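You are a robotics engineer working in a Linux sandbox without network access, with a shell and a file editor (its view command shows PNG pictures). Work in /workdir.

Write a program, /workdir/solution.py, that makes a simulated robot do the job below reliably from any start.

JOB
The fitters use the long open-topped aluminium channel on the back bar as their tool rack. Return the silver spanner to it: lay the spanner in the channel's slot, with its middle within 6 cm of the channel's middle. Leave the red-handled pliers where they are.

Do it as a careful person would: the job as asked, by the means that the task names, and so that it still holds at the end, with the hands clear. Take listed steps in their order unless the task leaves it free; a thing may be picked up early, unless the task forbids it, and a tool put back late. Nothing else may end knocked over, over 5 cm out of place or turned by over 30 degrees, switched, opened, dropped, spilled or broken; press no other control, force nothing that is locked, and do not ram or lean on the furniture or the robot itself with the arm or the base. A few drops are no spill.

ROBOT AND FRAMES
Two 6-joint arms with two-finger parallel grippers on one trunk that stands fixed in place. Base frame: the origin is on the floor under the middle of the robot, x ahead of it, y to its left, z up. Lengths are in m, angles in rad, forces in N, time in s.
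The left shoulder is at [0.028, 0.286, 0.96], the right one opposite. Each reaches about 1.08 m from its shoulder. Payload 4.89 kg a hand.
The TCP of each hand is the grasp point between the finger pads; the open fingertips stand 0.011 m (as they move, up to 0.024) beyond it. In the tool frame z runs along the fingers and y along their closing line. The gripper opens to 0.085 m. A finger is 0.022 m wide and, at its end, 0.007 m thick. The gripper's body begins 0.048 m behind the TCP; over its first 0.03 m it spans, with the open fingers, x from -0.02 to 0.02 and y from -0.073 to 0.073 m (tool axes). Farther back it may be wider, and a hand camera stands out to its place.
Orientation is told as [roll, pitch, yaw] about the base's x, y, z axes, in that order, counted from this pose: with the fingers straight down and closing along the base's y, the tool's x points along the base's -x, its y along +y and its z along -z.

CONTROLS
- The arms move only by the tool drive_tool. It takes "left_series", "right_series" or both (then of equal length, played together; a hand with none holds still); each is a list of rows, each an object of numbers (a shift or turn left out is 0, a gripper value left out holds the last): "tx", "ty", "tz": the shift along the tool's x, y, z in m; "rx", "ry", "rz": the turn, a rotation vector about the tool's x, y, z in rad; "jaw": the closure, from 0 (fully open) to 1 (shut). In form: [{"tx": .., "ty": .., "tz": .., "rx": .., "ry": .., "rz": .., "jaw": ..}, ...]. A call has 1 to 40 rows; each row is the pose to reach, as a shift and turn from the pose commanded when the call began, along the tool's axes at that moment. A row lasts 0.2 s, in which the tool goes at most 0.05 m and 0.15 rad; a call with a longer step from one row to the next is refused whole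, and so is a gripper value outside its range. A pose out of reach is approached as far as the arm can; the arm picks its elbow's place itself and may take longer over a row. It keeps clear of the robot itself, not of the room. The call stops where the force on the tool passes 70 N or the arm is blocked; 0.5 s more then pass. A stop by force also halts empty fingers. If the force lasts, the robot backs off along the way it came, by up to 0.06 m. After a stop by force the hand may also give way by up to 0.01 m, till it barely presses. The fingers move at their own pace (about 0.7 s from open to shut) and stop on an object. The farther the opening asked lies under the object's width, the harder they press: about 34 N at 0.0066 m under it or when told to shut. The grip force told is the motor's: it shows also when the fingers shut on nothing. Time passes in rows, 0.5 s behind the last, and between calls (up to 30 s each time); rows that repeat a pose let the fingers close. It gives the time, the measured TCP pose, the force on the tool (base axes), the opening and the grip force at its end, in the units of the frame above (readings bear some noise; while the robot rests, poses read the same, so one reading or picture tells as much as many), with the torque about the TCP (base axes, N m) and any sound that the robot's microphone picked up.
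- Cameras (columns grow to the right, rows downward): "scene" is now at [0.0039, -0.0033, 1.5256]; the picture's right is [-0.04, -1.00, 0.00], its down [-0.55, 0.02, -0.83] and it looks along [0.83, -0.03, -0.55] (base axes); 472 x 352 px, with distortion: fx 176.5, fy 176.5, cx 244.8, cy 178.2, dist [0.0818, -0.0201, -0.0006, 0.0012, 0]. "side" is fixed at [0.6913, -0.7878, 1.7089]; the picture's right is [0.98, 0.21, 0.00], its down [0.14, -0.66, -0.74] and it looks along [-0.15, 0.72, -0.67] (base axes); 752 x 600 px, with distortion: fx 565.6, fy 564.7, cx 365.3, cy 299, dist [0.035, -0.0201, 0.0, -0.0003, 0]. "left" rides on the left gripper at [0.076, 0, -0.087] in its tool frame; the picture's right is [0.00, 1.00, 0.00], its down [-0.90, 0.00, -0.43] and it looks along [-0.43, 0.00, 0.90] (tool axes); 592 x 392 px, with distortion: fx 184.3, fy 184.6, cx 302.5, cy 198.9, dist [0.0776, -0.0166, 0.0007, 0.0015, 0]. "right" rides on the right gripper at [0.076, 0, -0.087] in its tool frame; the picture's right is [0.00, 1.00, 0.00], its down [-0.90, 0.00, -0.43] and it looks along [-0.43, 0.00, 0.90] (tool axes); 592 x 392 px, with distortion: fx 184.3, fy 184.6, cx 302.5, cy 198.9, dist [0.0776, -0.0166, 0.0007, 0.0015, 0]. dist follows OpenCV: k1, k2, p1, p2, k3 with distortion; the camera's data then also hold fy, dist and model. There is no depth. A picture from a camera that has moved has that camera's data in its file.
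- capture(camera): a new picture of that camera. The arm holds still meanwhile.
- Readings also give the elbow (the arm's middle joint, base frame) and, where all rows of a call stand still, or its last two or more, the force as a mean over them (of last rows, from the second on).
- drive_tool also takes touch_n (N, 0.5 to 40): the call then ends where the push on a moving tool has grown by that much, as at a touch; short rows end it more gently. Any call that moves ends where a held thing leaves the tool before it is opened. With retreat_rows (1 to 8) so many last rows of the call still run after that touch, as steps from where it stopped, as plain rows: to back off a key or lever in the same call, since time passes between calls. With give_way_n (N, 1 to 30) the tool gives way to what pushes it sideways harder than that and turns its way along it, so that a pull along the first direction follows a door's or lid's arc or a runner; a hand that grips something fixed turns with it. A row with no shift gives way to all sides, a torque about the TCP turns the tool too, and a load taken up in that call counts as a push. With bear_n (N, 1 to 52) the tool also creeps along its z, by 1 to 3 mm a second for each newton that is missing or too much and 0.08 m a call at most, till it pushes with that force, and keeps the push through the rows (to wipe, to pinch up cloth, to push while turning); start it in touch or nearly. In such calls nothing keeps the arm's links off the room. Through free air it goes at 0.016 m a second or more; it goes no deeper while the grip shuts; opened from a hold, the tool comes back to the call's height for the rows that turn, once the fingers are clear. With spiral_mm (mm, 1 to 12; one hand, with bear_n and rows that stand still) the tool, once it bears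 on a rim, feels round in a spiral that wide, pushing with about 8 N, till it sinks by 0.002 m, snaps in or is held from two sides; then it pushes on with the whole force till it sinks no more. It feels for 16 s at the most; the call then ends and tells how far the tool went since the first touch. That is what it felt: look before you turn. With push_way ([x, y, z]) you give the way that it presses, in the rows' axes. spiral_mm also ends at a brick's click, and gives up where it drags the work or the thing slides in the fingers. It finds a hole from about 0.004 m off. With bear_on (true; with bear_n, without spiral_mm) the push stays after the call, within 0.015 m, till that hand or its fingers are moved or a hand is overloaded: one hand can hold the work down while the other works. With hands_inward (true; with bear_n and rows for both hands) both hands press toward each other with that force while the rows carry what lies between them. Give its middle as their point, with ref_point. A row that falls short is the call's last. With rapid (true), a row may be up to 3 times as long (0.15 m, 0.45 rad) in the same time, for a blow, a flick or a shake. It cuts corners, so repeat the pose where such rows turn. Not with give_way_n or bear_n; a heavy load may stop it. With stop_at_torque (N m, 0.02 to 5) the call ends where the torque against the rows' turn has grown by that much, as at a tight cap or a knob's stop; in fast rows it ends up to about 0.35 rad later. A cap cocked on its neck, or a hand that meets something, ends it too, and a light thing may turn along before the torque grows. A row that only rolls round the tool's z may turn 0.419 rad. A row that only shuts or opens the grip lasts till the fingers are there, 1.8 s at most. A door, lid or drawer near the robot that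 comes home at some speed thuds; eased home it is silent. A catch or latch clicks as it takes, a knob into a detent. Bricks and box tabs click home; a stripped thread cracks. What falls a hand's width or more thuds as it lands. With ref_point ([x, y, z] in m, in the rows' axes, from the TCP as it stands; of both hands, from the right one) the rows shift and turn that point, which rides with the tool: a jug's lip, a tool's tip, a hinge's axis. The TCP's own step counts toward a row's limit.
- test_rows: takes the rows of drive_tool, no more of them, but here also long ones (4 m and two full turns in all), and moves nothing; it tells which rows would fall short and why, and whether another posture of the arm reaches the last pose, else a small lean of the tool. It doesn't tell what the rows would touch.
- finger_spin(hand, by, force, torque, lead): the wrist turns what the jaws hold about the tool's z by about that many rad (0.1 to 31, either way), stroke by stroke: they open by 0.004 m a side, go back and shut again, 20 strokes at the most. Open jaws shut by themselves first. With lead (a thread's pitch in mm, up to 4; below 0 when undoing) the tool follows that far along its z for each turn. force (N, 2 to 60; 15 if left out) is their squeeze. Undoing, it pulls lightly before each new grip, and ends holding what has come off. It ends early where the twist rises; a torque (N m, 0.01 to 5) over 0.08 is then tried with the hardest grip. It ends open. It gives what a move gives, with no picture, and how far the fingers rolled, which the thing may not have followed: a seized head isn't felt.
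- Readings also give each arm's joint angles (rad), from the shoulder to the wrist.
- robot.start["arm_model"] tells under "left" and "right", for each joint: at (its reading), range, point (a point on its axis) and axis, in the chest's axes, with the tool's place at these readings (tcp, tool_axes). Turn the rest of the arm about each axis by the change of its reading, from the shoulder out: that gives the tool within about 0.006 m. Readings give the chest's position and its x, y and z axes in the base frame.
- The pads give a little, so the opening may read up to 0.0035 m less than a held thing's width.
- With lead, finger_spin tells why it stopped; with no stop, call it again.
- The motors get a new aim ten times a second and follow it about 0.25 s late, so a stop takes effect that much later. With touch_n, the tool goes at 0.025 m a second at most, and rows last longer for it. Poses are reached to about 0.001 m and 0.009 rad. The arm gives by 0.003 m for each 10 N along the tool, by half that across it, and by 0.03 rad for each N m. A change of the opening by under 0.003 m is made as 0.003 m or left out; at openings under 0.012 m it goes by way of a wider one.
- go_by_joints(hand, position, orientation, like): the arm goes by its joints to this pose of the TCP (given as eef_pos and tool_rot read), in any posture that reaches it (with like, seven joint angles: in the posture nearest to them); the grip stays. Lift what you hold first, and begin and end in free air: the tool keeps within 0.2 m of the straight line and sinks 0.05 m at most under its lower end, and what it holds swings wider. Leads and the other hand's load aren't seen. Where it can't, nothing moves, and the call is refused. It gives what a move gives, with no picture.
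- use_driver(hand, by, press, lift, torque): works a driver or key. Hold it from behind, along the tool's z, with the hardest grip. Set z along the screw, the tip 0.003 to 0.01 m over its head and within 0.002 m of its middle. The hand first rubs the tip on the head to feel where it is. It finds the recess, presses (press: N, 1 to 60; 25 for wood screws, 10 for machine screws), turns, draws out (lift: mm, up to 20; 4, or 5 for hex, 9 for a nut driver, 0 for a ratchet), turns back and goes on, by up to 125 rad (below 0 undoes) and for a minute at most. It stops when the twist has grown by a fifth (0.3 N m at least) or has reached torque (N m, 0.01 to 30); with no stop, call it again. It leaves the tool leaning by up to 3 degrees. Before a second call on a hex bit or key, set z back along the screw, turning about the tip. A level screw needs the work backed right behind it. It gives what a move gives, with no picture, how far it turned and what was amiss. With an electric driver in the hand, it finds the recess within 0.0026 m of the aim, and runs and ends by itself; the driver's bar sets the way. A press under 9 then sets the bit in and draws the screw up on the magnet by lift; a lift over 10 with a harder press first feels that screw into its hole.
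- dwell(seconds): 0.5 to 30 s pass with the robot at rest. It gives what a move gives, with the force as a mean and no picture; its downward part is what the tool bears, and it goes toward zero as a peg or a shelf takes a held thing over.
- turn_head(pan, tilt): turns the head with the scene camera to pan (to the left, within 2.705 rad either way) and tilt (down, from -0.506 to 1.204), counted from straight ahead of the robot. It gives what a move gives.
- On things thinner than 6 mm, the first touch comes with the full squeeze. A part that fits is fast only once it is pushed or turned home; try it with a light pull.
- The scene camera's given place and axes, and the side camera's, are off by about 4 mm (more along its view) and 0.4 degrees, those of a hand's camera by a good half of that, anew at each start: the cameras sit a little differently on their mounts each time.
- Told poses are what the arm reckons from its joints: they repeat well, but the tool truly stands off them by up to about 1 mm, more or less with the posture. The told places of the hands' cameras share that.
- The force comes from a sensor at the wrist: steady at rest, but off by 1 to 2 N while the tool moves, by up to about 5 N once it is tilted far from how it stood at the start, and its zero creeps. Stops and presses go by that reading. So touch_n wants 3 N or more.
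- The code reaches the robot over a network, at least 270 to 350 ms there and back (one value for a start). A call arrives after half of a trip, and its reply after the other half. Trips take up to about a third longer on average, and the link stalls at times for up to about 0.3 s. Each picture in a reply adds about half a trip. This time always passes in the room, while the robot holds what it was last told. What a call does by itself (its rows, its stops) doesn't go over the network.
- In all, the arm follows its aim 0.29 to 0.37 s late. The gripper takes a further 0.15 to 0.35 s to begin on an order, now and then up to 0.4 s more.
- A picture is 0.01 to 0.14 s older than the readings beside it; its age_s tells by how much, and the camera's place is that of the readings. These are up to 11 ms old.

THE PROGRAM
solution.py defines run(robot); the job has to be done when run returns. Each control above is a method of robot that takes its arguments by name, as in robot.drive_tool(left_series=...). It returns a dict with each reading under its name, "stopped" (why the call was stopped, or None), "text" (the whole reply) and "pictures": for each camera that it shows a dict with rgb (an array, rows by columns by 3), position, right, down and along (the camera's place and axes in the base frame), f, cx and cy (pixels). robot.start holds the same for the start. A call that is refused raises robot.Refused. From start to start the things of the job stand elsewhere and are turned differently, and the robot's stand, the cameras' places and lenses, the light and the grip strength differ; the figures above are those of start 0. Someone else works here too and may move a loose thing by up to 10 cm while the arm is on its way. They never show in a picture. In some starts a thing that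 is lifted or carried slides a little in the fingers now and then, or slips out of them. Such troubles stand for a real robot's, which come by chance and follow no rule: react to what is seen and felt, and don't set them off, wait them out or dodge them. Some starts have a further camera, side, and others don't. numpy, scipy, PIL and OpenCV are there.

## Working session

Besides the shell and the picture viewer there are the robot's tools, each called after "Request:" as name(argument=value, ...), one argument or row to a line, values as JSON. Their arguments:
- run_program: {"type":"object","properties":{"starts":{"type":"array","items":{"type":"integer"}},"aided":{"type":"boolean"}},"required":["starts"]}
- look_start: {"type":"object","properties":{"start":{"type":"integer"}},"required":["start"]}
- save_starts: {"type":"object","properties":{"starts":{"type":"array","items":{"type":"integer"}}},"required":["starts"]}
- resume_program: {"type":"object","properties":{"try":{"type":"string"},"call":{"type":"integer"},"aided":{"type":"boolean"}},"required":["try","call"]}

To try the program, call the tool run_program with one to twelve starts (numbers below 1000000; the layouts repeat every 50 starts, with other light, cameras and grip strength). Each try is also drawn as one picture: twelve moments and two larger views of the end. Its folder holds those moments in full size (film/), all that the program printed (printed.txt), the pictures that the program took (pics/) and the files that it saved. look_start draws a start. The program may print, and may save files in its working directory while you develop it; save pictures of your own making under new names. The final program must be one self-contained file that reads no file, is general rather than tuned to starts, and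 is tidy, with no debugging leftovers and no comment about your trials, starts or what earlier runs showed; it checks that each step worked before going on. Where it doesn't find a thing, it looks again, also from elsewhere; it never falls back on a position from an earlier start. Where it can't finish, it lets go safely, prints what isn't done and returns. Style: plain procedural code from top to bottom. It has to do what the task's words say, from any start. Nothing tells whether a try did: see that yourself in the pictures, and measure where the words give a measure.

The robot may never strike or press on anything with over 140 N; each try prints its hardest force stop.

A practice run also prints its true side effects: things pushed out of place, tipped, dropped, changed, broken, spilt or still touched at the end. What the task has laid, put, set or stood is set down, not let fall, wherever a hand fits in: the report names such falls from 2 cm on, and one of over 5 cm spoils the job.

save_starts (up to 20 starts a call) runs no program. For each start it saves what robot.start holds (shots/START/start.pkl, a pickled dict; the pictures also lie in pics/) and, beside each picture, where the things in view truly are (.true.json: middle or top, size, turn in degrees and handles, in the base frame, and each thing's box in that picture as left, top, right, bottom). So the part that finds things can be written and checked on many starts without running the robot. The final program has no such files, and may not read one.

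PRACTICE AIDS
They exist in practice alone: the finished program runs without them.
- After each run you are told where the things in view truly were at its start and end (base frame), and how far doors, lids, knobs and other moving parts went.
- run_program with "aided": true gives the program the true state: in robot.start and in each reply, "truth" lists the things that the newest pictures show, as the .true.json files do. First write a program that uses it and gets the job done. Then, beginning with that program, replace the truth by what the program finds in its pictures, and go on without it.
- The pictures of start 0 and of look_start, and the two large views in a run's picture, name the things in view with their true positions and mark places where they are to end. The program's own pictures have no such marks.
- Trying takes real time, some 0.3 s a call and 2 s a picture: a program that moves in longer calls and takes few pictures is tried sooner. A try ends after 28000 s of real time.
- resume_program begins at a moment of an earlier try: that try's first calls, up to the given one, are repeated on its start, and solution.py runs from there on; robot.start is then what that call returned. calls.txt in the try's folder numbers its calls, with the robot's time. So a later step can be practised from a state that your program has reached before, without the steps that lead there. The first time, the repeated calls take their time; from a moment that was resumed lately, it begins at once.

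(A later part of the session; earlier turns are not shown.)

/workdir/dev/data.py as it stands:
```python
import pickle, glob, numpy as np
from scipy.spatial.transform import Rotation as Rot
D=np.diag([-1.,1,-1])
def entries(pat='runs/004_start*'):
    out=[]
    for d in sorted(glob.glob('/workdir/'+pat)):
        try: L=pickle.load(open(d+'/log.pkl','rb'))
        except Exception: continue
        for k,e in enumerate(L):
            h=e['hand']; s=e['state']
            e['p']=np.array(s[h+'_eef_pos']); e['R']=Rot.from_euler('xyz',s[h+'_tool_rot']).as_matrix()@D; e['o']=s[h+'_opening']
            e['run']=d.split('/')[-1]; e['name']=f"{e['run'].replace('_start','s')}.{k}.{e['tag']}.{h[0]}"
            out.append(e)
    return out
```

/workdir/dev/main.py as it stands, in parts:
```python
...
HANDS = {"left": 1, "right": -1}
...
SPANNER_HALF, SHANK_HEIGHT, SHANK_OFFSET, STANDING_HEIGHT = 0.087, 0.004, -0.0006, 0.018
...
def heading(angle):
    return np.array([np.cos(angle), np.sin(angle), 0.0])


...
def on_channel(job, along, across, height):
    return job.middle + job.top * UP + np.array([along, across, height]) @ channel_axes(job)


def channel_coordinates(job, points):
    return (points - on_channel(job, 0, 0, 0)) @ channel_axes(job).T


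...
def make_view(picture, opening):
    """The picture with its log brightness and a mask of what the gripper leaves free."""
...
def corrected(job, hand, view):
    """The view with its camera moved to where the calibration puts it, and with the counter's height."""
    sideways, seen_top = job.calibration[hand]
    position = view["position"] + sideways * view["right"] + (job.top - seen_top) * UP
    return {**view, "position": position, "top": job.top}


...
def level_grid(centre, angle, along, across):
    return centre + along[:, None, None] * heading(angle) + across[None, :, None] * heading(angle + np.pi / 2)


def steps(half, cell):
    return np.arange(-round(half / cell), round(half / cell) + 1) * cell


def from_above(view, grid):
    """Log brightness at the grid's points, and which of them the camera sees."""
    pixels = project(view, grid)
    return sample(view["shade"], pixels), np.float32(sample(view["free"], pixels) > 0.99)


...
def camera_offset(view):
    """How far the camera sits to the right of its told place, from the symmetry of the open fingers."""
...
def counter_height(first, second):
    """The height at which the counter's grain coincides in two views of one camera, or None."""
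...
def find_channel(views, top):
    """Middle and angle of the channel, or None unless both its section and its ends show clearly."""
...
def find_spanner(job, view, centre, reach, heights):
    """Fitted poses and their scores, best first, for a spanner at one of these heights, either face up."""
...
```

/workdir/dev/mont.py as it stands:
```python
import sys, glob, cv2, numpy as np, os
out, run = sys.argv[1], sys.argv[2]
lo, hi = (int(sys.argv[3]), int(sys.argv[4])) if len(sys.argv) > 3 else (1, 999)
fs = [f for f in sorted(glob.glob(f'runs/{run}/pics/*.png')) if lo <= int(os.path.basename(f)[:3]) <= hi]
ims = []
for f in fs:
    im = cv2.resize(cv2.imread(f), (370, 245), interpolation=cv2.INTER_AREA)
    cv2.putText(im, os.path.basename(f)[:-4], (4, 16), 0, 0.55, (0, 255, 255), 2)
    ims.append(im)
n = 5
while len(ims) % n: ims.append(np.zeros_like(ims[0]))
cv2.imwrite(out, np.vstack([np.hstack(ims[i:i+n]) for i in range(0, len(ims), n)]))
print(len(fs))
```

Request:
run_program(
  starts=[83,133,82,74,73,89,75,87,92,86,172,180],
  aided=true,
)

```text
start 83: the program ran to its end; ended at 96 s after 45 calls; force stops 0; side effects: none; picture: runs/022_start83/film.png
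truly, at the start (base frame, m): spanner middle [0.464, 0.33, 1.034], turned -19.0 degrees; aluminium channel middle [0.675, -0.06, 1.042], turned 8.0 degrees; pliers middle [0.518, -0.249, 1.038], turned 90.0 degrees; face mask middle [0.692, 0.463, 1.031], its own corners [[0.611, 0.402, 1.031], [0.783, 0.426, 1.031], [0.774, 0.52, 1.031], [0.602, 0.495, 1.032]], 100% lying open
truly, at the end (base frame, m): spanner middle [0.676, -0.059, 1.037], turned -82.0 degrees; aluminium channel middle [0.675, -0.06, 1.042], turned 8.0 degrees; pliers middle [0.518, -0.249, 1.038], turned 90.0 degrees; face mask middle [0.692, 0.463, 1.031], its own corners [[0.611, 0.402, 1.031], [0.783, 0.426, 1.031], [0.774, 0.52, 1.031], [0.602, 0.495, 1.032]], 100% lying open
Done: the spanner lies in the slot, 0.2 cm from the channel's middle.
pics 17 picks 1 slips 0 cpu 22

start 133: the program ran to its end; ended at 80 s after 37 calls; force stops 0; side effects: none; picture: runs/022_start133/film.png
truly, at the start (base frame, m): spanner middle [0.464, 0.33, 1.034], turned -19.0 degrees; aluminium channel middle [0.675, -0.06, 1.042], turned 8.0 degrees; face mask middle [0.692, 0.463, 1.031], its own corners [[0.611, 0.402, 1.031], [0.783, 0.426, 1.031], [0.774, 0.52, 1.031], [0.602, 0.495, 1.032]], 100% lying open; pliers middle [0.518, -0.249, 1.038], turned 90.0 degrees
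truly, at the end (base frame, m): spanner middle [0.675, -0.058, 1.037], turned -81.0 degrees; aluminium channel middle [0.675, -0.06, 1.042], turned 8.0 degrees; pliers middle [0.518, -0.249, 1.038], turned 90.0 degrees; face mask middle [0.692, 0.463, 1.031], its own corners [[0.611, 0.402, 1.031], [0.783, 0.426, 1.031], [0.774, 0.52, 1.031], [0.602, 0.495, 1.032]], 100% lying open
Done: the spanner lies in the slot, 0.0 cm from the channel's middle.
pics 15 picks 1 slips 0 cpu 23

start 82: the program ran to its end; ended at 114 s after 56 calls; force stops 0; side effects: none; picture: runs/022_start82/film.png
truly, at the start (base frame, m): spanner middle [0.664, 0.159, 1.034], turned 36.0 degrees; aluminium channel middle [0.875, -0.21, 1.042], turned 8.0 degrees
truly, at the end (base frame, m): spanner middle [0.875, -0.208, 1.037], turned 100.0 degrees; aluminium channel middle [0.875, -0.21, 1.042], turned 8.0 degrees; pliers middle [0.718, -0.399, 1.038], turned 90.0 degrees
The spanner slipped out of the fingers; looking for it again.
Done: the spanner lies in the slot, 0.6 cm from the channel's middle.
pics 23 picks 3 slips 1 cpu 31

start 74: the program ran to its end; ended at 163 s after 78 calls; force stops 0; side effects: none; picture: runs/022_start74/film.png
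truly, at the start (base frame, m): spanner middle [0.687, 0.191, 1.034], turned 17.0 degrees; aluminium channel middle [0.875, -0.21, 1.042], turned 8.0 degrees
truly, at the end (base frame, m): spanner middle [0.874, -0.207, 1.037], turned 99.0 degrees; aluminium channel middle [0.875, -0.21, 1.042], turned 8.0 degrees; pliers middle [0.718, -0.399, 1.038], turned 90.0 degrees
Done: the spanner lies in the slot, 0.2 cm from the channel's middle.
pics 30 picks 4 slips 0 cpu 33

start 73: the program ran to its end; ended at 161 s after 81 calls; force stops 0; side effects: none; picture: runs/022_start73/film.png
truly, at the start (base frame, m): spanner middle [0.508, 0.215, 1.034], turned -140.0 degrees; aluminium channel middle [0.725, -0.06, 1.042], turned 8.0 degrees; pliers middle [0.568, -0.249, 1.038], turned 90.0 degrees
truly, at the end (base frame, m): spanner middle [0.725, -0.061, 1.037], turned -81.0 degrees; aluminium channel middle [0.725, -0.06, 1.042], turned 8.0 degrees; pliers middle [0.568, -0.249, 1.038], turned 90.0 degrees; face mask middle [0.742, 0.463, 1.031], its own corners [[0.661, 0.402, 1.031], [0.833, 0.426, 1.031], [0.824, 0.52, 1.031], [0.652, 0.495, 1.032]], 100% lying open
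The spanner slipped out of the fingers; looking for it again.
The spanner slipped out of the fingers; looking for it again.
The spanner slipped out of the fingers; looking for it again.
Done: the spanner lies in the slot, 0.1 cm from the channel's middle.
pics 31 picks 4 slips 2 cpu 33

start 89: the program ran to its end; ended at 82 s after 39 calls; force stops 0; side effects: none; picture: runs/022_start89/film.png
truly, at the start (base frame, m): spanner middle [0.546, 0.028, 1.034], turned 24.0 degrees; aluminium channel middle [0.725, -0.11, 1.042], turned 8.0 degrees; pliers middle [0.568, -0.299, 1.038], turned 90.0 degrees
truly, at the end (base frame, m): spanner middle [0.726, -0.11, 1.037], turned 99.0 degrees; aluminium channel middle [0.726, -0.11, 1.042], turned 8.0 degrees; pliers middle [0.568, -0.299, 1.038], turned 90.0 degrees; face mask middle [0.742, 0.413, 1.031], its own corners [[0.661, 0.352, 1.031], [0.833, 0.376, 1.031], [0.824, 0.47, 1.031], [0.652, 0.445, 1.032]], 100% lying open
Done: the spanner lies in the slot, 0.4 cm from the channel's middle.
pics 16 picks 1 slips 0 cpu 21

start 75: the program ran to its end; ended at 98 s after 50 calls; force stops 0; side effects: none; picture: runs/022_start75/film.png
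truly, at the start (base frame, m): spanner middle [0.494, 0.074, 1.034], turned -128.0 degrees; aluminium channel middle [0.675, -0.11, 1.042], turned 8.0 degrees; pliers middle [0.518, -0.299, 1.038], turned 90.0 degrees
truly, at the end (base frame, m): spanner middle [0.676, -0.112, 1.037], turned -81.0 degrees; aluminium channel middle [0.675, -0.11, 1.042], turned 8.0 degrees; pliers middle [0.518, -0.299, 1.038], turned 90.0 degrees; face mask middle [0.692, 0.413, 1.031], its own corners [[0.611, 0.352, 1.031], [0.783, 0.376, 1.031], [0.774, 0.47, 1.031], [0.602, 0.445, 1.032]], 100% lying open
The spanner slipped out of the fingers; looking for it again.
Done: the spanner lies in the slot, 0.3 cm from the channel's middle.
pics 20 picks 2 slips 1 cpu 23

start 87: the program ran to its end; ended at 79 s after 36 calls; force stops 0; side effects: none; picture: runs/022_start87/film.png
truly, at the start (base frame, m): spanner middle [0.491, 0.042, 1.034], turned -43.0 degrees; aluminium channel middle [0.675, -0.01, 1.042], turned 8.0 degrees; pliers middle [0.518, -0.199, 1.038], turned 90.0 degrees; face mask middle [0.692, 0.513, 1.031], its own corners [[0.611, 0.452, 1.031], [0.783, 0.476, 1.031], [0.774, 0.57, 1.031], [0.602, 0.545, 1.032]], 100% lying open
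truly, at the end (base frame, m): spanner middle [0.674, -0.008, 1.037], turned -81.0 degrees; aluminium channel middle [0.674, -0.01, 1.042], turned 8.0 degrees; pliers middle [0.518, -0.199, 1.038], turned 90.0 degrees
Done: the spanner lies in the slot, 0.1 cm from the channel's middle.
pics 15 picks 1 slips 0 cpu 22

start 92: the program ran to its end; ended at 73 s after 36 calls; force stops 0; side effects: none; picture: runs/022_start92/film.png
truly, at the start (base frame, m): spanner middle [0.505, -0.114, 1.034], turned -69.0 degrees; aluminium channel middle [0.675, -0.16, 1.042], turned 8.0 degrees; pliers middle [0.518, -0.349, 1.038], turned 90.0 degrees
truly, at the end (base frame, m): spanner middle [0.675, -0.158, 1.037], turned -81.0 degrees; aluminium channel middle [0.675, -0.16, 1.042], turned 8.0 degrees; pliers middle [0.518, -0.349, 1.038], turned 90.0 degrees; face mask middle [0.692, 0.363, 1.031], its own corners [[0.611, 0.302, 1.031], [0.783, 0.326, 1.031], [0.774, 0.42, 1.031], [0.602, 0.395, 1.032]], 100% lying open
Done: the spanner lies in the slot, 0.1 cm from the channel's middle.
pics 15 picks 1 slips 0 cpu 17

start 86: the program ran to its end; ended at 93 s after 50 calls; force stops 0; side effects: none; picture: runs/022_start86/film.png
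truly, at the start (base frame, m): spanner middle [0.549, -0.089, 1.034], turned 68.0 degrees; aluminium channel middle [0.725, -0.16, 1.042], turned 8.0 degrees; pliers middle [0.568, -0.349, 1.038], turned 90.0 degrees
truly, at the end (base frame, m): spanner middle [0.726, -0.159, 1.037], turned 99.0 degrees; aluminium channel middle [0.726, -0.16, 1.042], turned 8.0 degrees; pliers middle [0.568, -0.349, 1.038], turned 90.0 degrees; face mask middle [0.742, 0.363, 1.031], its own corners [[0.661, 0.302, 1.031], [0.833, 0.326, 1.031], [0.824, 0.42, 1.031], [0.652, 0.395, 1.032]], 100% lying open
The spanner slipped out of the fingers; looking for it again.
Done: the spanner lies in the slot, 0.2 cm from the channel's middle.
pics 20 picks 2 slips 1 cpu 22

start 172: the program ran to its end; ended at 104 s after 48 calls; force stops 0; side effects: none; picture: runs/022_start172/film.png
truly, at the start (base frame, m): spanner middle [0.487, 0.25, 1.034], turned -21.0 degrees; aluminium channel middle [0.675, -0.11, 1.042], turned 8.0 degrees; pliers middle [0.518, -0.299, 1.038], turned 90.0 degrees; face mask middle [0.692, 0.413, 1.031], its own corners [[0.611, 0.352, 1.031], [0.783, 0.376, 1.031], [0.774, 0.47, 1.031], [0.602, 0.445, 1.032]], 100% lying open
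truly, at the end (base frame, m): spanner middle [0.675, -0.112, 1.037], turned -81.0 degrees; aluminium channel middle [0.674, -0.11, 1.042], turned 8.0 degrees; pliers middle [0.518, -0.299, 1.038], turned 90.0 degrees; face mask middle [0.692, 0.413, 1.031], its own corners [[0.611, 0.352, 1.031], [0.783, 0.376, 1.031], [0.774, 0.47, 1.031], [0.602, 0.445, 1.032]], 100% lying open
Done: the spanner lies in the slot, 0.3 cm from the channel's middle.
pics 20 picks 2 slips 0 cpu 27

start 180: the program ran to its end; ended at 164 s after 79 calls; force stops 0; side effects: none; picture: runs/022_start180/film.png
truly, at the start (base frame, m): spanner middle [0.498, 0.259, 1.034], turned 57.0 degrees; aluminium channel middle [0.675, -0.16, 1.042], turned 8.0 degrees; face mask middle [0.692, 0.363, 1.031], its own corners [[0.611, 0.302, 1.031], [0.783, 0.326, 1.031], [0.774, 0.42, 1.031], [0.602, 0.395, 1.032]], 100% lying open; pliers middle [0.518, -0.349, 1.038], turned 90.0 degrees
truly, at the end (base frame, m): spanner middle [0.676, -0.156, 1.037], turned 98.0 degrees; aluminium channel middle [0.675, -0.16, 1.042], turned 8.0 degrees; pliers middle [0.518, -0.349, 1.038], turned 90.0 degrees; face mask middle [0.692, 0.363, 1.031], its own corners [[0.611, 0.302, 1.031], [0.783, 0.326, 1.031], [0.774, 0.42, 1.031], [0.602, 0.395, 1.032]], 100% lying open
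The spanner slipped out of the fingers; looking for it again.
The spanner slipped out of the fingers; looking for it again.
Done: the spanner lies in the slot, 0.2 cm from the channel's middle.
pics 31 picks 4 slips 2 cpu 36
```

```bash
cd /workdir; python3 dev/sum.py 022; echo; grep -v '^move.*True' runs/022_start74/trace.txt | cut -c1-230 | sed -n 8,75p
```

```text
022_start73 S nopick pick SLIP pick SLIP pick m m m release S S
022_start74 S nopick nopick pick let_go pick m m release S S
022_start75 S pick SLIP pick m m release S
022_start82 S nopick pick SLIP pick m m release S
022_start83 S pick m m m m release S
022_start86 S pick SLIP pick m m m release S
022_start87 S pick m m release S
022_start89 S pick m m m release S
022_start92 S pick m m release S
022_start133 S pick m m release S
022_start172 S nopick pick m m m release S
022_start180 S nopick pick SLIP pick SLIP pick m m m release S S

camera_offset() -> -0.0017 
camera_offset() -> 0.0006 
camera_offset() -> 0.0006 
find_channel((., ., . ..), 1.0275) -> ([ 0.8714 -0.2083  1.0275], 1.7207) 
find_spanner([0.6273 0.2989 1.3454], 0.3000, (0.0040)) -> (([0.6885 0.188  1.0315 3.4661 0.     3.1416], 0.2719), ([0.5176 0.4412 1.0334 4.3535 0.     3.1416], 0.2650), ([0.5194 0.1803 1.0394 5.4411 0.     0.    ], 0.2477) ..) 
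find_spanner([0.6269 0.1593 1.3457], 0.3000, (0.0040)) -> (([0.5139 0.3521 1.0372 4.3566 0.     0.    ], 0.2967), ([0.5705 0.2388 1.0438 5.1406 0.     3.1416], 0.2880), ([0.5786 0.233  1.0315 5.2028 0.     0.    ], 0.2702) ..) 
find_spanner([ 0.626  -0.2997  1.3455], 0.3000, (0.0040)) -> (([ 0.5314 -0.1561  1.0316  4.1404  0.      0.    ], 0.2536), ([ 0.5118 -0.1784  1.0316  4.0122  0.      0.    ], 0.2255), ([ 0.5163 -0.172   1.0315  4.0399  0.      3.1
find_spanner([ 0.6256 -0.1601  1.3448], 0.3000, (0.0040)) -> (([0.5794 0.055  1.0436 4.5423 0.     0.    ], 0.3211), ([0.5737 0.0885 1.0416 4.2539 0.     0.    ], 0.2905), ([ 0.5309 -0.0608  1.0315  4.1064  0.      0.    ], 0.2409
PIC 4 right TRUE [0.687, 0.191, 1.034] 17.0 tilt 1
find_spanner([0.5794 0.055  1.0436 4.5423 0.     0.    ], 0.1500, (0.0040, 0.0160, 0.0280)) -> (([ 0.5913  0.0998  1.0317  4.3932 -0.0449  0.    ], 0.2649), ([0.5895 0.0873 1.0406 4.4083 0.0013 0.    ], 0.2607), ([ 0.5915  0.0909 
PIC 5 right TRUE [0.687, 0.191, 1.034] 17.0 tilt 1
find_spanner([ 0.5913  0.0998  1.0317  4.3932 -0.0449  0.    ], 0.1500, (0.0040, 0.0160, 0.0280)) -> (([ 0.5983  0.0916  1.0385  4.5101 -0.0509  0.    ], 0.3721), ([0.6001 0.0919 1.0315 4.5306 0.0344 0.    ], 0.3512), ([ 0.5976  0
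inspect([0.5794 0.055  1.0436 4.5423 0.     0.    ]) -> [ 0.5983  0.0916  1.0385  4.5101 -0.0509  0.    ] 
lies_in_slot(right, [ 0.5983  0.0916  1.0385  4.5101 -0.0509  0.    ]) -> False 
plan_grip([ 0.5983  0.0916  1.0385  4.5101 -0.0509  0.    ]) -> (0.0000, 0.0290) 
PIC 6 right TRUE [0.687, 0.191, 1.034] 17.0 tilt 1
PIC 7 right TRUE [0.687, 0.191, 1.034] 17.0 tilt 1
pick_up(right, [ 0.5983  0.0916  1.0385  4.5101 -0.0509  0.    ], 0.0000, 0.0290) -> False 
PIC 8 right TRUE [0.687, 0.191, 1.034] 17.0 tilt 1
find_spanner([ 0.5983  0.0916  1.0385  4.5101 -0.0509  0.    ], 0.1500, (0.0040, 0.0160, 0.0280)) -> (([ 0.6879  0.1883  1.0315  0.2422 -0.0141  0.    ], 0.3570), ([0.6889 0.1886 1.0315 0.2161 0.005  3.1416], 0.3436), ([0.6004 0.0
PIC 9 left TRUE [0.687, 0.191, 1.034] 17.0 tilt 1
find_spanner([ 0.6879  0.1883  1.0315  0.2422 -0.0141  0.    ], 0.1500, (0.0040, 0.0160, 0.0280)) -> (([ 0.6864  0.1922  1.0328  0.3054 -0.0087  0.    ], 0.6278), ([ 0.6845  0.1912  1.0366  0.3006 -0.0852  0.    ], 0.5954), ([0.68
inspect([ 0.5983  0.0916  1.0385  4.5101 -0.0509  0.    ]) -> [ 0.6864  0.1922  1.0328  0.3054 -0.0087  0.    ] 
lies_in_slot(left, [ 0.6864  0.1922  1.0328  0.3054 -0.0087  0.    ]) -> False 
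plan_grip([ 0.6864  0.1922  1.0328  0.3054 -0.0087  0.    ]) -> (0.0000, 0.0290) 
PIC 10 left TRUE [0.696, 0.236, 1.034] 20.0 tilt 1
pick_up(left, [ 0.6864  0.1922  1.0328  0.3054 -0.0087  0.    ], 0.0000, 0.0290) -> False 
PIC 11 left TRUE [0.696, 0.236, 1.034] 20.0 tilt 1
find_spanner([ 0.6864  0.1922  1.0328  0.3054 -0.0087  0.    ], 0.1500, (0.0040, 0.0160, 0.0280)) -> (([ 0.6945  0.2364  1.0346  0.3304 -0.0423  0.    ], 0.6701), ([ 0.6945  0.2367  1.0335  0.3342 -0.0236  0.    ], 0.6658), ([ 0.6
PIC 12 left TRUE [0.696, 0.236, 1.034] 20.0 tilt 1
find_spanner([ 0.6945  0.2364  1.0346  0.3304 -0.0423  0.    ], 0.1500, (0.0040, 0.0160, 0.0280)) -> (([0.6949 0.237  1.0315 0.3431 0.0084 0.    ], 0.6347), ([ 0.6931  0.2365  1.0359  0.3429 -0.073   0.    ], 0.6079), ([0.6941 0.2
inspect([ 0.6864  0.1922  1.0328  0.3054 -0.0087  0.    ]) -> [0.6949 0.237  1.0315 0.3431 0.0084 0.    ] 
lies_in_slot(left, [0.6949 0.237  1.0315 0.3431 0.0084 0.    ]) -> False 
plan_grip([0.6949 0.237  1.0315 0.3431 0.0084 0.    ]) -> (0.0000, 0.0290) 
PIC 13 left TRUE [0.696, 0.236, 1.034] 20.0 tilt 1
move(left, [0.6948 0.2363 1.0135]) -> False | t 73.9 tip [0.6952 0.2365 1.0301] open 0.0287 F [-0.2, 0.5, 0.6] stopped in row 12 (left hand): the force on the tool changed by as much as 
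PIC 14 left TRUE [0.696, 0.236, 1.034] 20.0 tilt 1
set_opening(left, 0) -> None | t 76.5 tip [0.6949 0.2363 1.0306] open 0.0136 F [-0.2, 0.5, 1.8] 
pick_up(left, [0.6949 0.237  1.0315 0.3431 0.0084 0.    ], 0.0000, 0.0290) -> True 
bare_spot() -> [ 0.7007 -0.0824  1.0301] 
move(left, [ 0.7011 -0.0834  1.0201]) -> False | t 85.6 tip [ 0.7015 -0.0832  1.0306] open 0.0136 F [-0.5, -0.2, 0.4] stopped in row 14 (left hand): the force on the tool changed by as much as 
set_opening(left, 0.0290) -> None | t 87.6 tip [ 0.7015 -0.0832  1.0306] open 0.0287 F [-0.2, -0.1, 0.3] 
let_go(left) -> None 
PIC 15 right TRUE [0.7, -0.084, 1.034] 99.0 tilt 1
find_spanner([ 0.7004 -0.0831  1.0695  1.7192 -0.002   0.003 ], 0.1500, (0.0040, 0.0160, 0.0280)) -> (([ 0.6991 -0.0848  1.0355  1.7238 -0.0084  0.    ], 0.6221), ([ 0.699  -0.0848  1.0349  1.7248 -0.0013  0.    ], 0.6188), ([ 0.6
inspect([ 0.7004 -0.0831  1.0695  1.7192 -0.002   0.003 ]) -> [ 0.6991 -0.0848  1.0355  1.7238 -0.0084  0.    ] 
lies_in_slot(right, [ 0.6991 -0.0848  1.0355  1.7238 -0.0084  0.    ]) -> False 
plan_grip([ 0.6991 -0.0848  1.0355  1.7238 -0.0084  0.    ]) -> (0.0000, 0.0290) 
PIC 16 right TRUE [0.7, -0.084, 1.034] 99.0 tilt 1
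move(right, [ 0.6993 -0.0847  1.0161]) -> False | t 108.3 tip [ 0.7001 -0.0845  1.0304] open 0.0292 F [-0.6, -1.1, 0.8] stopped in row 13 (right hand): the force on the tool changed by as much as
PIC 17 right TRUE [0.7, -0.084, 1.034] 99.0 tilt 1
set_opening(right, 0) -> None | t 110.8 tip [ 0.7002 -0.0846  1.0308] open 0.0136 F [0.4, -0.4, 2.0] 
pick_up(right, [ 0.6991 -0.0848  1.0355  1.7238 -0.0084  0.    ], 0.0000, 0.0290) -> True 
PIC 18 right TRUE [0.772, -0.222, 1.069] 99.0 tilt 1
see_held(right) -> [ 0.7711 -0.2233  1.0709  1.7301  0.     -0.009 ] grip [-0.0004 -0.0023 -0.0041][ 1.     -0.0095  0.002 ]
refit_channel([ 0.7711 -0.2233  1.0709  1.7301  0.     -0.009 ], (0.0000, -0.0200, 0.0200 ..)) -> True [ 0.8726 -0.2082  0.    ] 98.30 top 1.0304
PIC 19 right TRUE [0.874, -0.207, 1.068] 98.0 tilt 2
see_held(right) -> [ 0.8728 -0.2087  1.0702  1.704   0.0003 -0.039 ] grip [-0.0004 -0.0024 -0.0046][ 1.     -0.0005  0.0023]
refit_channel([ 0.8728 -0.2087  1.0702  1.704   0.0003 -0.039 ], (0)) -> True [ 0.8737 -0.208   0.    ] 98.30 top 1.0304
slot_misses(right) -> [0.0009 0.0014] 
move(right, [ 0.8753 -0.2079  1.0434]) -> False | t 121.5 tip [ 0.8749 -0.2083  1.0493] open 0.0136 F [0.0, -1.2, 1.2] stopped in row 8 (right hand): the force on the tool changed by as much as 
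PIC 20 right TRUE [0.874, -0.207, 1.052] 98.0 tilt 2
see_held(right) -> [ 0.8723 -0.2085  1.0541  1.7087  0.0003 -0.037 ] grip [ 0.0002 -0.0025 -0.0049][ 1.     -0.0051  0.0022]
refit_channel([ 0.8723 -0.2085  1.0541  1.7087  0.0003 -0.037 ], (0)) -> True [ 0.8734 -0.208   0.    ] 98.30 top 1.0304
slot_misses(right) -> [0.0013 0.0012] 
set_opening(right, 0.0178) -> None | t 124.1 tip [ 0.8748 -0.2083  1.0494] open 0.018 F [0.4, -1.3, 0.3] 
lay_in_slot(right) -> None 
PIC 21 right TRUE [0.874, -0.207, 1.037] 99.0 tilt 1
```

```bash
cd /workdir; cat > dev/t21.py <<'EOF'
import glob,re,numpy as np
np.set_printoptions(precision=2,suppress=True,linewidth=200)
T=[];F=[];first=[]
for d in sorted(glob.glob('runs/01[2-8]_start*')+glob.glob('runs/02[1-9]_start*')):
    try: L=open(d+'/trace.txt').read().splitlines()
    except FileNotFoundError: continue
    tr=None; n=0
    for i,l in enumerate(L):
        m=re.match(r'PIC (\d+) \w+ TRUE \[(.*?)\]',l)
        if m: tr=np.array(m.group(2).split(','),float); pic=m.group(1)
        if l.startswith('find_spanner') and ' 0.1500,' in l.split('->')[0] and tr is not None:
            g=np.array(re.match(r'find_spanner\(\[(.*?)\]',l).group(1).split(),float)
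            m=re.match(r' \(\(\[(.*?)\], (-?[\d.]+)\)',l.split('->')[1])
            p=np.array(m.group(1).split(),float); s=float(m.group(2))
            settled=np.linalg.norm(p[:2]-g[:2])<0.025 and abs((p[3]-g[3]+np.pi)%(2*np.pi)-np.pi)<0.3
            ok=np.linalg.norm(p[:2]-tr[:2])<0.02
            if settled: (T if ok else F).append((s,d.split('/')[1],pic,round(p[2],3)))
print(len(T),np.sort([t[0] for t in T]))
print(sorted(T)[:14])
print(sorted(F))
EOF
python3 dev/t21.py; cat dev/t8.py; python3 dev/t8.py view/f74.png 022s74.0 022s74.3 022s74.4 022s74.5 022s74.6 022s74.7 022s74.8 022s74.9
```

```text
234 [0.2  0.22 0.28 0.31 0.42 0.42 0.43 0.45 0.46 0.46 0.47 0.47 0.48 0.49 0.49 0.49 0.49 0.5  0.5  0.51 0.51 0.51 0.51 0.51 0.51 0.51 0.51 0.51 0.52 0.52 0.52 0.52 0.52 0.52 0.52 0.52 0.52 0.52 0.52
 0.53 0.53 0.53 0.53 0.53 0.53 0.53 0.53 0.53 0.53 0.53 0.53 0.54 0.54 0.54 0.54 0.54 0.54 0.54 0.54 0.54 0.54 0.54 0.54 0.54 0.54 0.55 0.55 0.55 0.55 0.55 0.55 0.55 0.55 0.55 0.55 0.55 0.55 0.55
 0.55 0.55 0.55 0.56 0.56 0.56 0.56 0.56 0.56 0.56 0.56 0.56 0.56 0.56 0.56 0.56 0.57 0.57 0.57 0.57 0.57 0.57 0.57 0.57 0.57 0.57 0.58 0.58 0.58 0.58 0.58 0.58 0.58 0.58 0.58 0.58 0.58 0.59 0.59
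 0.59 0.59 0.59 0.59 0.59 0.59 0.59 0.59 0.59 0.59 0.59 0.59 0.59 0.6  0.6  0.6  0.6  0.6  0.6  0.6  0.6  0.6  0.6  0.6  0.6  0.61 0.61 0.61 0.61 0.61 0.61 0.61 0.61 0.61 0.61 0.61 0.61 0.61 0.61
 0.61 0.61 0.61 0.62 0.62 0.62 0.62 0.62 0.62 0.62 0.62 0.62 0.62 0.62 0.63 0.63 0.63 0.63 0.63 0.63 0.63 0.63 0.63 0.63 0.63 0.63 0.63 0.64 0.64 0.64 0.64 0.64 0.64 0.64 0.64 0.64 0.64 0.64 0.64
 0.64 0.64 0.64 0.65 0.65 0.65 0.65 0.65 0.65 0.65 0.66 0.66 0.66 0.66 0.67 0.67 0.67 0.67 0.68 0.68 0.68 0.68 0.68 0.69 0.69 0.69 0.69 0.69 0.7  0.71 0.71 0.72 0.72 0.72 0.73 0.73 0.73 0.74 0.74]
[(0.1959, '012_start12', '15', np.float64(1.037)), (0.2223, '017_start68', '8', np.float64(1.035)), (0.2766, '015_start7', '11', np.float64(1.044)), (0.3051, '012_start12', '46', np.float64(1.028)), (0.4185, '021_start33', '10', np.float64(1.033)), (0.4249, '022_start89', '4', np.float64(1.034)), (0.4302, '021_start33', '7', np.float64(1.022)), (0.4488, '018_start105', '8', np.float64(1.037)), (0.4603, '016_start157', '18', np.float64(1.041)), (0.4644, '022_start82', '5', np.float64(1.036)), (0.4671, '022_start73', '11', np.float64(1.038)), (0.474, '018_start105', '4', np.float64(1.034)), (0.4825, '016_start107', '30', np.float64(1.041)), (0.4885, '015_start2', '8', np.float64(1.053))]
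[(0.2216, '013_start14', '10', np.float64(1.05)), (0.2345, '015_start7', '9', np.float64(1.031)), (0.2393, '015_start7', '13', np.float64(1.032)), (0.247, '013_start14', '4', np.float64(1.041)), (0.3721, '022_start74', '5', np.float64(1.038))]
import sys; sys.path.insert(0,'/workdir/dev')
from main import *
from data import entries
from mont import mont
names=sys.argv[2:]
E={}
for n in names:
    r,s=n.split('.')[0].split('s')
    for e in entries(f'runs/{r}_start{s}'):
        E['.'.join(e['name'].split('.')[:2])]=e
ims=[E[n]['pic']['rgb'][40:300,150:450,::-1].copy() for n in names]
mont(ims,sys.argv[1],3,2.0,names)Traceback (most recent call last):
  File "/workdir/dev/t8.py", line 4, in <module>
    from mont import mont
  File "/workdir/dev/mont.py", line 3, in <module>
    lo, hi = (int(sys.argv[3]), int(sys.argv[4])) if len(sys.argv) > 3 else (1, 999)
              ~~~^^^^^^^^^^^^^
ValueError: invalid literal for int() with base 10: '022s74.3'
```

```bash
cd /workdir; mv dev/mont.py dev/runmont.py; cat > dev/mont.py <<'EOF'
import cv2, numpy as np
def mont(ims, out, cols, scale, names=None):
    ims=[cv2.resize(i,None,fx=scale,fy=scale,interpolation=cv2.INTER_CUBIC) for i in ims]
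    for i,n in zip(ims,names or []): cv2.putText(i,n,(4,18),0,0.6,(0,255,255),2)
    while len(ims)%cols: ims.append(np.zeros_like(ims[0]))
    cv2.imwrite(out,np.vstack([np.hstack(ims[i:i+cols]) for i in range(0,len(ims),cols)]))
EOF
python3 dev/t8.py view/f74.png 022s74.3 022s74.4 022s74.5 022s74.6 022s74.7 022s74.8; cat dev/data.py
```

```text
import pickle, glob, numpy as np
from scipy.spatial.transform import Rotation as Rot
D=np.diag([-1.,1,-1])
def entries(pat='runs/004_start*'):
    out=[]
    for d in sorted(glob.glob('/workdir/'+pat)):
        try: L=pickle.load(open(d+'/log.pkl','rb'))
        except Exception: continue
        for k,e in enumerate(L):
            h=e['hand']; s=e['state']
            e['p']=np.array(s[h+'_eef_pos']); e['R']=Rot.from_euler('xyz',s[h+'_tool_rot']).as_matrix()@D; e['o']=s[h+'_opening']
            e['run']=d.split('/')[-1]; e['name']=f"{e['run'].replace('_start','s')}.{k}.{e['tag']}.{h[0]}"
            out.append(e)
    return out
```

View /workdir/view/f74.png

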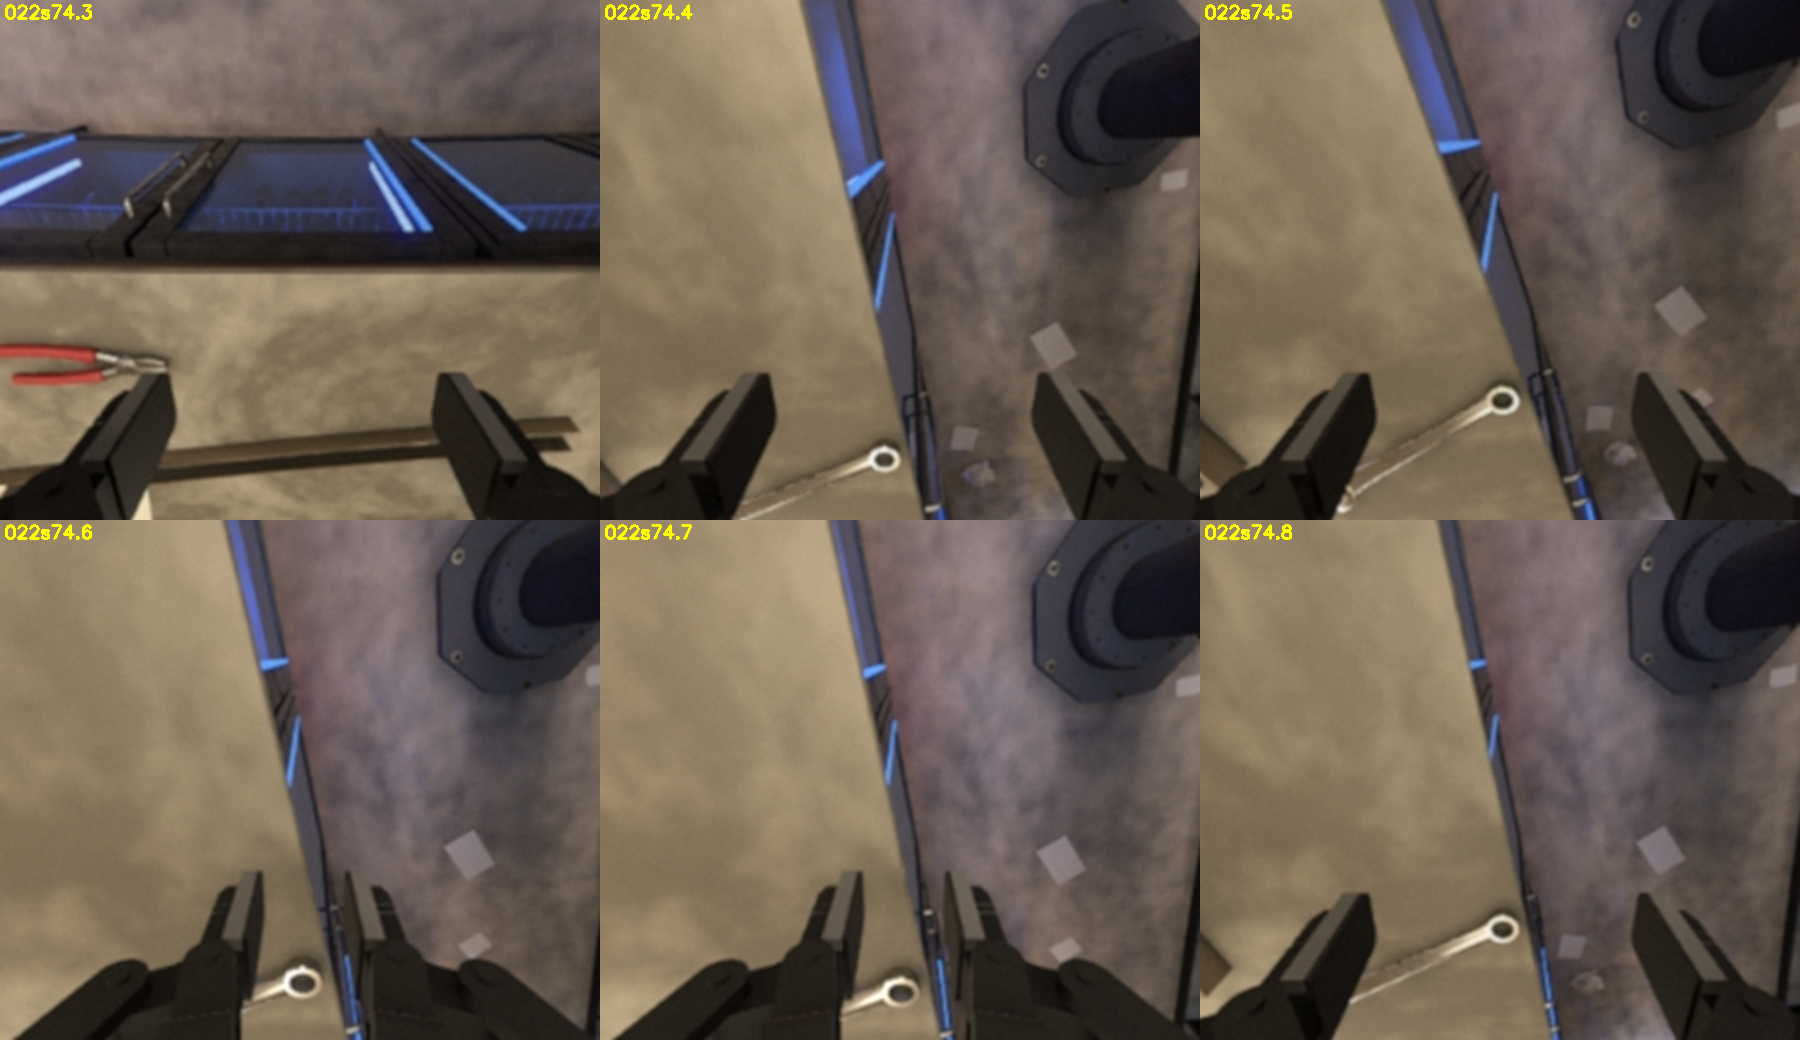

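```bash
cd /workdir; nproc; cat > dev/t22.py <<'EOF'
import sys,glob,json,pickle,re; sys.path.insert(0,'/workdir/dev')
from main import *
from multiprocessing import Pool
cv2.setNumThreads(1)
def load(f):
    d=json.load(open(f[:-4]+'.json'))
    p={k:(np.array(v) if isinstance(v,list) else v) for k,v in d.items()}
    p['rgb']=cv2.imread(f)[...,::-1]
    return make_view(p,.085)
def one(d):
    V={h:[load(f) for f in sorted(glob.glob(d+f'/pics/*_{h}.png'))[1:3]] for h in HANDS}
    tops={h:counter_height(*V[h]) for h in V}
    if None in tops.values(): return None
    job=SimpleNamespace(top=np.mean(list(tops.values())))
    job.calibration={h:(np.mean([camera_offset(v) for v in V[h]]),tops[h]) for h in V}
    job.views=[corrected(job,h,v) for h in V for v in V[h]]
    f=find_channel(job.views,job.top)
    if not f: return None
    job.middle,job.angle=f[0]*[1,1,0],f[1]
    out=[]
    for k,view in enumerate(job.views):
        sh,seen=from_above(view,level_grid(on_channel(job,0,0.08,0),job.angle,steps(0.38,0.01),steps(0.03,0.01)))
        ref=np.median(sh[seen>0])
        for pose,score in find_spanner(job,view,view['position']+[0.2,0,0],0.3,[SHANK_HEIGHT]):
            s,sn=from_above(view,level_grid(pose[:3],pose[3],steps(0.06,0.01),np.array([-0.02,0.02])))
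            out.append((k,pose,score,abs(channel_coordinates(job,pose[:3])[1])<0.04,ref,np.median(s,0)))
    return d,out
if __name__=='__main__':
    ds=sorted(glob.glob('runs/01[3-9]_start*')+glob.glob('runs/02[0-2]_start*'))
    with Pool() as p: R=[r for r in p.map(one,ds,1) if r]
    pickle.dump(R,open('dev/cands.pkl','wb')); print(len(ds),len(R))
EOF
time python3 dev/t22.py
```

```text
2
84 84
real	8m46.739s
user	16m41.365s
sys	0m19.429s
```

```bash
cd /workdir; cat > dev/t23.py <<'EOF'
import pickle,re,glob,numpy as np
np.set_printoptions(precision=2,suppress=True,linewidth=200)
R=pickle.load(open('dev/cands.pkl','rb'))
TR={20:(.524,.207),21:(.542,.152),22:(.487,.25),23:(.508,.215),24:(.687,.191),25:(.494,.074),26:(.47,.011),27:(.507,.031),28:(.594,-.059),29:(.46,.065),30:(.498,.259),31:(.576,.153),32:(.664,.159),33:(.464,.33),34:(.614,.173),35:(.577,.075),36:(.549,-.089),37:(.491,.042),38:(.547,.05),39:(.546,.028),40:(.629,.169),41:(.596,.178),42:(.505,-.114),43:(.475,.062)}
for d,_ in R:
    n=int(d.split('start')[1])%50
    if n not in TR:
        m=re.search(r'TRUE \[(.*?)\]',open(d+'/trace.txt').read())
        TR[n]=tuple(np.array(m.group(1).split(','),float)[:2])
dk_t=[];dk_f=[]
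for name,pen in (('plain',lambda dark:0),('dark',lambda dark:0.15*(dark>0.5)),('soft',lambda dark:0.2*max(dark-0.3,0))):
    M=[]
    for d,out in R:
        t=np.array(TR[int(d.split('start')[1])%50]); T=[0];F=[0]
        for k,pose,score,line,ref,sides in out:
            dark=ref-sides.min(); ok=np.linalg.norm(pose[:2]-t)<0.06
            (T if ok else F).append(score-0.1*line-pen(dark))
            if name=='plain' and score>0.25 and not line: (dk_t if ok else dk_f).append(dark)
        M.append((round(max(T)-max(F),3),d[5:],round(max(T),2),round(max(F),2)))
    print(name,[(float(a),b,float(c),float(e)) for a,b,c,e in sorted(M)[:9]])
print(np.percentile(dk_t,[0,5,50,90,95,99,100]),len(dk_t)); print(np.percentile(dk_f,[0,5,10,25,50,90,100]),len(dk_f))
EOF
python3 dev/t23.py
```

```text
plain [(-0.512, '018_start114', 0.0, 0.51), (-0.398, '017_start64', 0.0, 0.4), (-0.05, '022_start74', 0.27, 0.32), (-0.036, '019_start24', 0.28, 0.31), (-0.027, '020_start32', 0.33, 0.36), (-0.006, '014_start57', 0.31, 0.32), (0.025, '022_start82', 0.41, 0.38), (0.029, '016_start57', 0.32, 0.29), (0.048, '013_start14', 0.29, 0.24)]
dark [(-0.512, '018_start114', 0.0, 0.51), (-0.398, '017_start64', 0.0, 0.4), (-0.059, '013_start14', 0.14, 0.2), (0.1, '022_start74', 0.27, 0.17), (0.114, '019_start24', 0.28, 0.16), (0.123, '020_start32', 0.33, 0.21), (0.137, '020_start40', 0.38, 0.24), (0.144, '014_start57', 0.31, 0.17), (0.166, '022_start82', 0.41, 0.24)]
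soft [(-0.512, '018_start114', 0.0, 0.51), (-0.398, '017_start64', 0.0, 0.4), (-0.058, '013_start14', 0.14, 0.2), (0.092, '019_start24', 0.28, 0.19), (0.116, '022_start74', 0.27, 0.15), (0.124, '020_start32', 0.33, 0.21), (0.137, '020_start40', 0.38, 0.24), (0.149, '014_start57', 0.31, 0.16), (0.165, '016_start57', 0.32, 0.15)]
[-0.1  -0.05  0.03  0.1   0.12  0.18  0.21] 417
[-0.04  0.06  0.49  0.91  1.07  1.3   1.52] 149
```

```bash
cd /workdir; for d in 013_start14 017_start64 018_start114; do grep TRUE runs/$d/trace.txt | head -3; done; python3 - <<'EOF'
import pickle,numpy as np
np.set_printoptions(precision=3,suppress=True,linewidth=200)
for d,out in pickle.load(open('dev/cands.pkl','rb')):
    if d[5:] in ('013_start14','017_start64','018_start114'):
        print(d)
        for k,pose,score,line,ref,sides in sorted(out,key=lambda o:-o[2])[:4]: print('  ',k,pose,round(score,2),line,round(ref-sides.min(),2))
EOF
```

```text
PIC 0 left TRUE [0.729, -0.062, 1.045] -85.0 tilt 90
PIC 1 right TRUE [0.729, -0.062, 1.045] -85.0 tilt 90
PIC 2 left TRUE [0.729, -0.062, 1.045] -85.0 tilt 90
PIC 0 left TRUE [0.574, 0.248, 1.034] -75.0 tilt 1
PIC 1 right TRUE [0.574, 0.248, 1.034] -75.0 tilt 1
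PIC 2 left TRUE [0.574, 0.248, 1.034] -75.0 tilt 1
PIC 0 left TRUE [0.574, 0.248, 1.034] -75.0 tilt 1
PIC 1 right TRUE [0.574, 0.248, 1.034] -75.0 tilt 1
PIC 2 left TRUE [0.574, 0.248, 1.034] -75.0 tilt 1
runs/013_start14
   2 [ 0.727 -0.043  1.041  1.702  0.     0.   ] 0.39 True 1.34
   2 [ 0.737 -0.059  1.036  4.876  0.     3.142] 0.35 True 1.32
   2 [ 0.737 -0.061  1.036  4.835  0.     0.   ] 0.34 True 1.33
   2 [ 0.734 -0.043  1.036  1.759  0.     3.142] 0.34 True 1.33
runs/017_start64
   1 [0.569 0.248 1.033 4.954 0.    0.   ] 0.4 False 0.03
   0 [0.57  0.248 1.032 4.954 0.    0.   ] 0.36 False -0.0
   0 [0.691 0.239 1.032 4.729 0.    0.   ] 0.3 True 0.33
   0 [0.701 0.24  1.032 4.863 0.    0.   ] 0.3 True 0.16
runs/018_start114
   0 [0.573 0.246 1.035 4.96  0.    0.   ] 0.51 False -0.01
   1 [0.571 0.246 1.036 4.965 0.    0.   ] 0.45 False 0.04
   1 [0.57  0.245 1.044 4.975 0.    3.142] 0.36 False 0.05
   0 [0.573 0.246 1.038 4.963 0.    3.142] 0.33 False -0.0
```

```bash
cd /workdir; cat > dev/t24.py <<'EOF'
import sys,glob,json,pickle,re; sys.path.insert(0,'/workdir/dev')
from main import *
np.set_printoptions(precision=2,suppress=True,linewidth=200)
def dark(view,centre,reach,pose,q=80):
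    shade,seen=from_above(view,level_grid(centre,0,steps(reach,0.01),steps(reach,0.01)))
    counter=np.percentile(shade*seen,q)
    s,sn=from_above(view,level_grid(pose[:3],pose[3],steps(0.06,0.01),np.array([-0.02,0.02])))
    return (np.maximum(counter-s,0)*sn).mean(0).max()
T=[];F=[];ST=[];SF=[]
for d in sorted(glob.glob('runs/01[2-8]_start*')+glob.glob('runs/02[1-9]_start*')):
    try: L=open(d+'/trace.txt').read().splitlines(); log=pickle.load(open(d+'/log.pkl','rb'))
    except FileNotFoundError: continue
    tr=None; sv=0
    for i,l in enumerate(L):
        m=re.match(r'PIC (\d+) \w+ TRUE \[(.*?)\]',l)
        if m: tr=np.array(m.group(2).split(','),float); pic=int(m.group(1))
        if l.startswith('find_spanner') and tr is not None:
            close=' 0.1500,' in l.split('->')[0]
            g=np.array(re.match(r'find_spanner\(\[(.*?)\]',l).group(1).split(),float)
            if close: e=log[pic]
            else: e=min(log[max(pic-3,0):pic+1],key=lambda e:np.linalg.norm(e['pic']['position'][:2]+[0.2,0]-g[:2]))
            top=e['top'] or 1.029
            v=make_view(e['pic'],e['state'][e['hand']+'_opening'])
            if e['cal']: v=corrected(SimpleNamespace(top=top,calibration=e['cal']),e['hand'],v)
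            ch=e['truth'].get('aluminium channel') or log[-1]['truth']['aluminium channel']; c=np.array(ch['centre'])
            for m in re.finditer(r'\(\[([^\]]*?)\], (-?[\d.]+)\)',l.split('->')[1]):
                p=np.array(m.group(1).split(),float); s=float(m.group(2))
                if s<0.24 or abs((p[:3]-c)@heading(np.radians(8)))<0.06: continue
                k=dark(v,np.r_[g[:2],top],0.15 if close else 0.3,p)
                ok=np.linalg.norm(p[:2]-tr[:2])<0.05
                ((T if ok else F) if close else (ST if ok else SF)).append((round(float(k),2),s,d[5:],pic))
for n,X in (('close true',T),('close false',F),('survey true',ST),('survey false',SF)):
    print(n,len(X),np.percentile([x[0] for x in X],[0,5,25,50,75,95,99,100]))
print(sorted(T)[-8:]); print(sorted(ST)[-5:]); print(sorted(F,key=lambda x:-x[1])[:12]); print(sorted(SF,key=lambda x:-x[1])[:16])
EOF
time python3 dev/t24.py
```

```text
close true 557 [0.05 0.07 0.11 0.14 0.17 0.22 0.26 0.27]
close false 7 [0.32 0.35 0.42 0.43 0.49 0.51 0.51 0.51]
survey true 309 [0.   0.03 0.08 0.11 0.15 0.21 0.26 0.27]
survey false 72 [0.08 0.36 0.85 1.06 1.21 1.36 1.48 1.49]
[(0.25, 0.5903, '012_start4', 10), (0.26, 0.4457, '012_start4', 10), (0.26, 0.5216, '018_start53', 4), (0.26, 0.5222, '018_start53', 4), (0.26, 0.5313, '018_start53', 4), (0.27, 0.389, '018_start111', 14), (0.27, 0.5287, '018_start111', 14), (0.27, 0.5307, '018_start111', 14)]
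[(0.24, 0.5948, '017_start67', 3), (0.26, 0.465, '021_start33', 3), (0.27, 0.372, '021_start33', 3), (0.27, 0.4859, '018_start111', 3), (0.27, 0.625, '018_start111', 3)]
[(0.43, 0.3721, '022_start74', 5), (0.43, 0.3512, '022_start74', 5), (0.41, 0.3268, '022_start74', 5), (0.32, 0.3146, '022_start74', 8), (0.5, 0.2649, '022_start74', 4), (0.49, 0.2607, '022_start74', 4), (0.51, 0.257, '022_start74', 4)]
[(1.39, 0.3807, '022_start82', 3), (0.98, 0.3428, '022_start82', 3), (0.88, 0.3253, '016_start157', 3), (1.18, 0.3211, '022_start74', 3), (1.14, 0.3186, '022_start82', 3), (1.22, 0.3176, '014_start57', 3), (1.21, 0.3175, '014_start57', 3), (1.08, 0.31, '016_start7', 3), (1.27, 0.3095, '014_start57', 3), (1.15, 0.3065, '014_start7', 3), (1.23, 0.3063, '014_start57', 3), (0.93, 0.3037, '022_start82', 3), (0.34, 0.3007, '018_start106', 3), (0.98, 0.2967, '022_start74', 3), (1.09, 0.2943, '016_start157', 3), (0.95, 0.2905, '022_start74', 3)]
real	0m8.292s
user	0m6.650s
sys	0m0.946s
```

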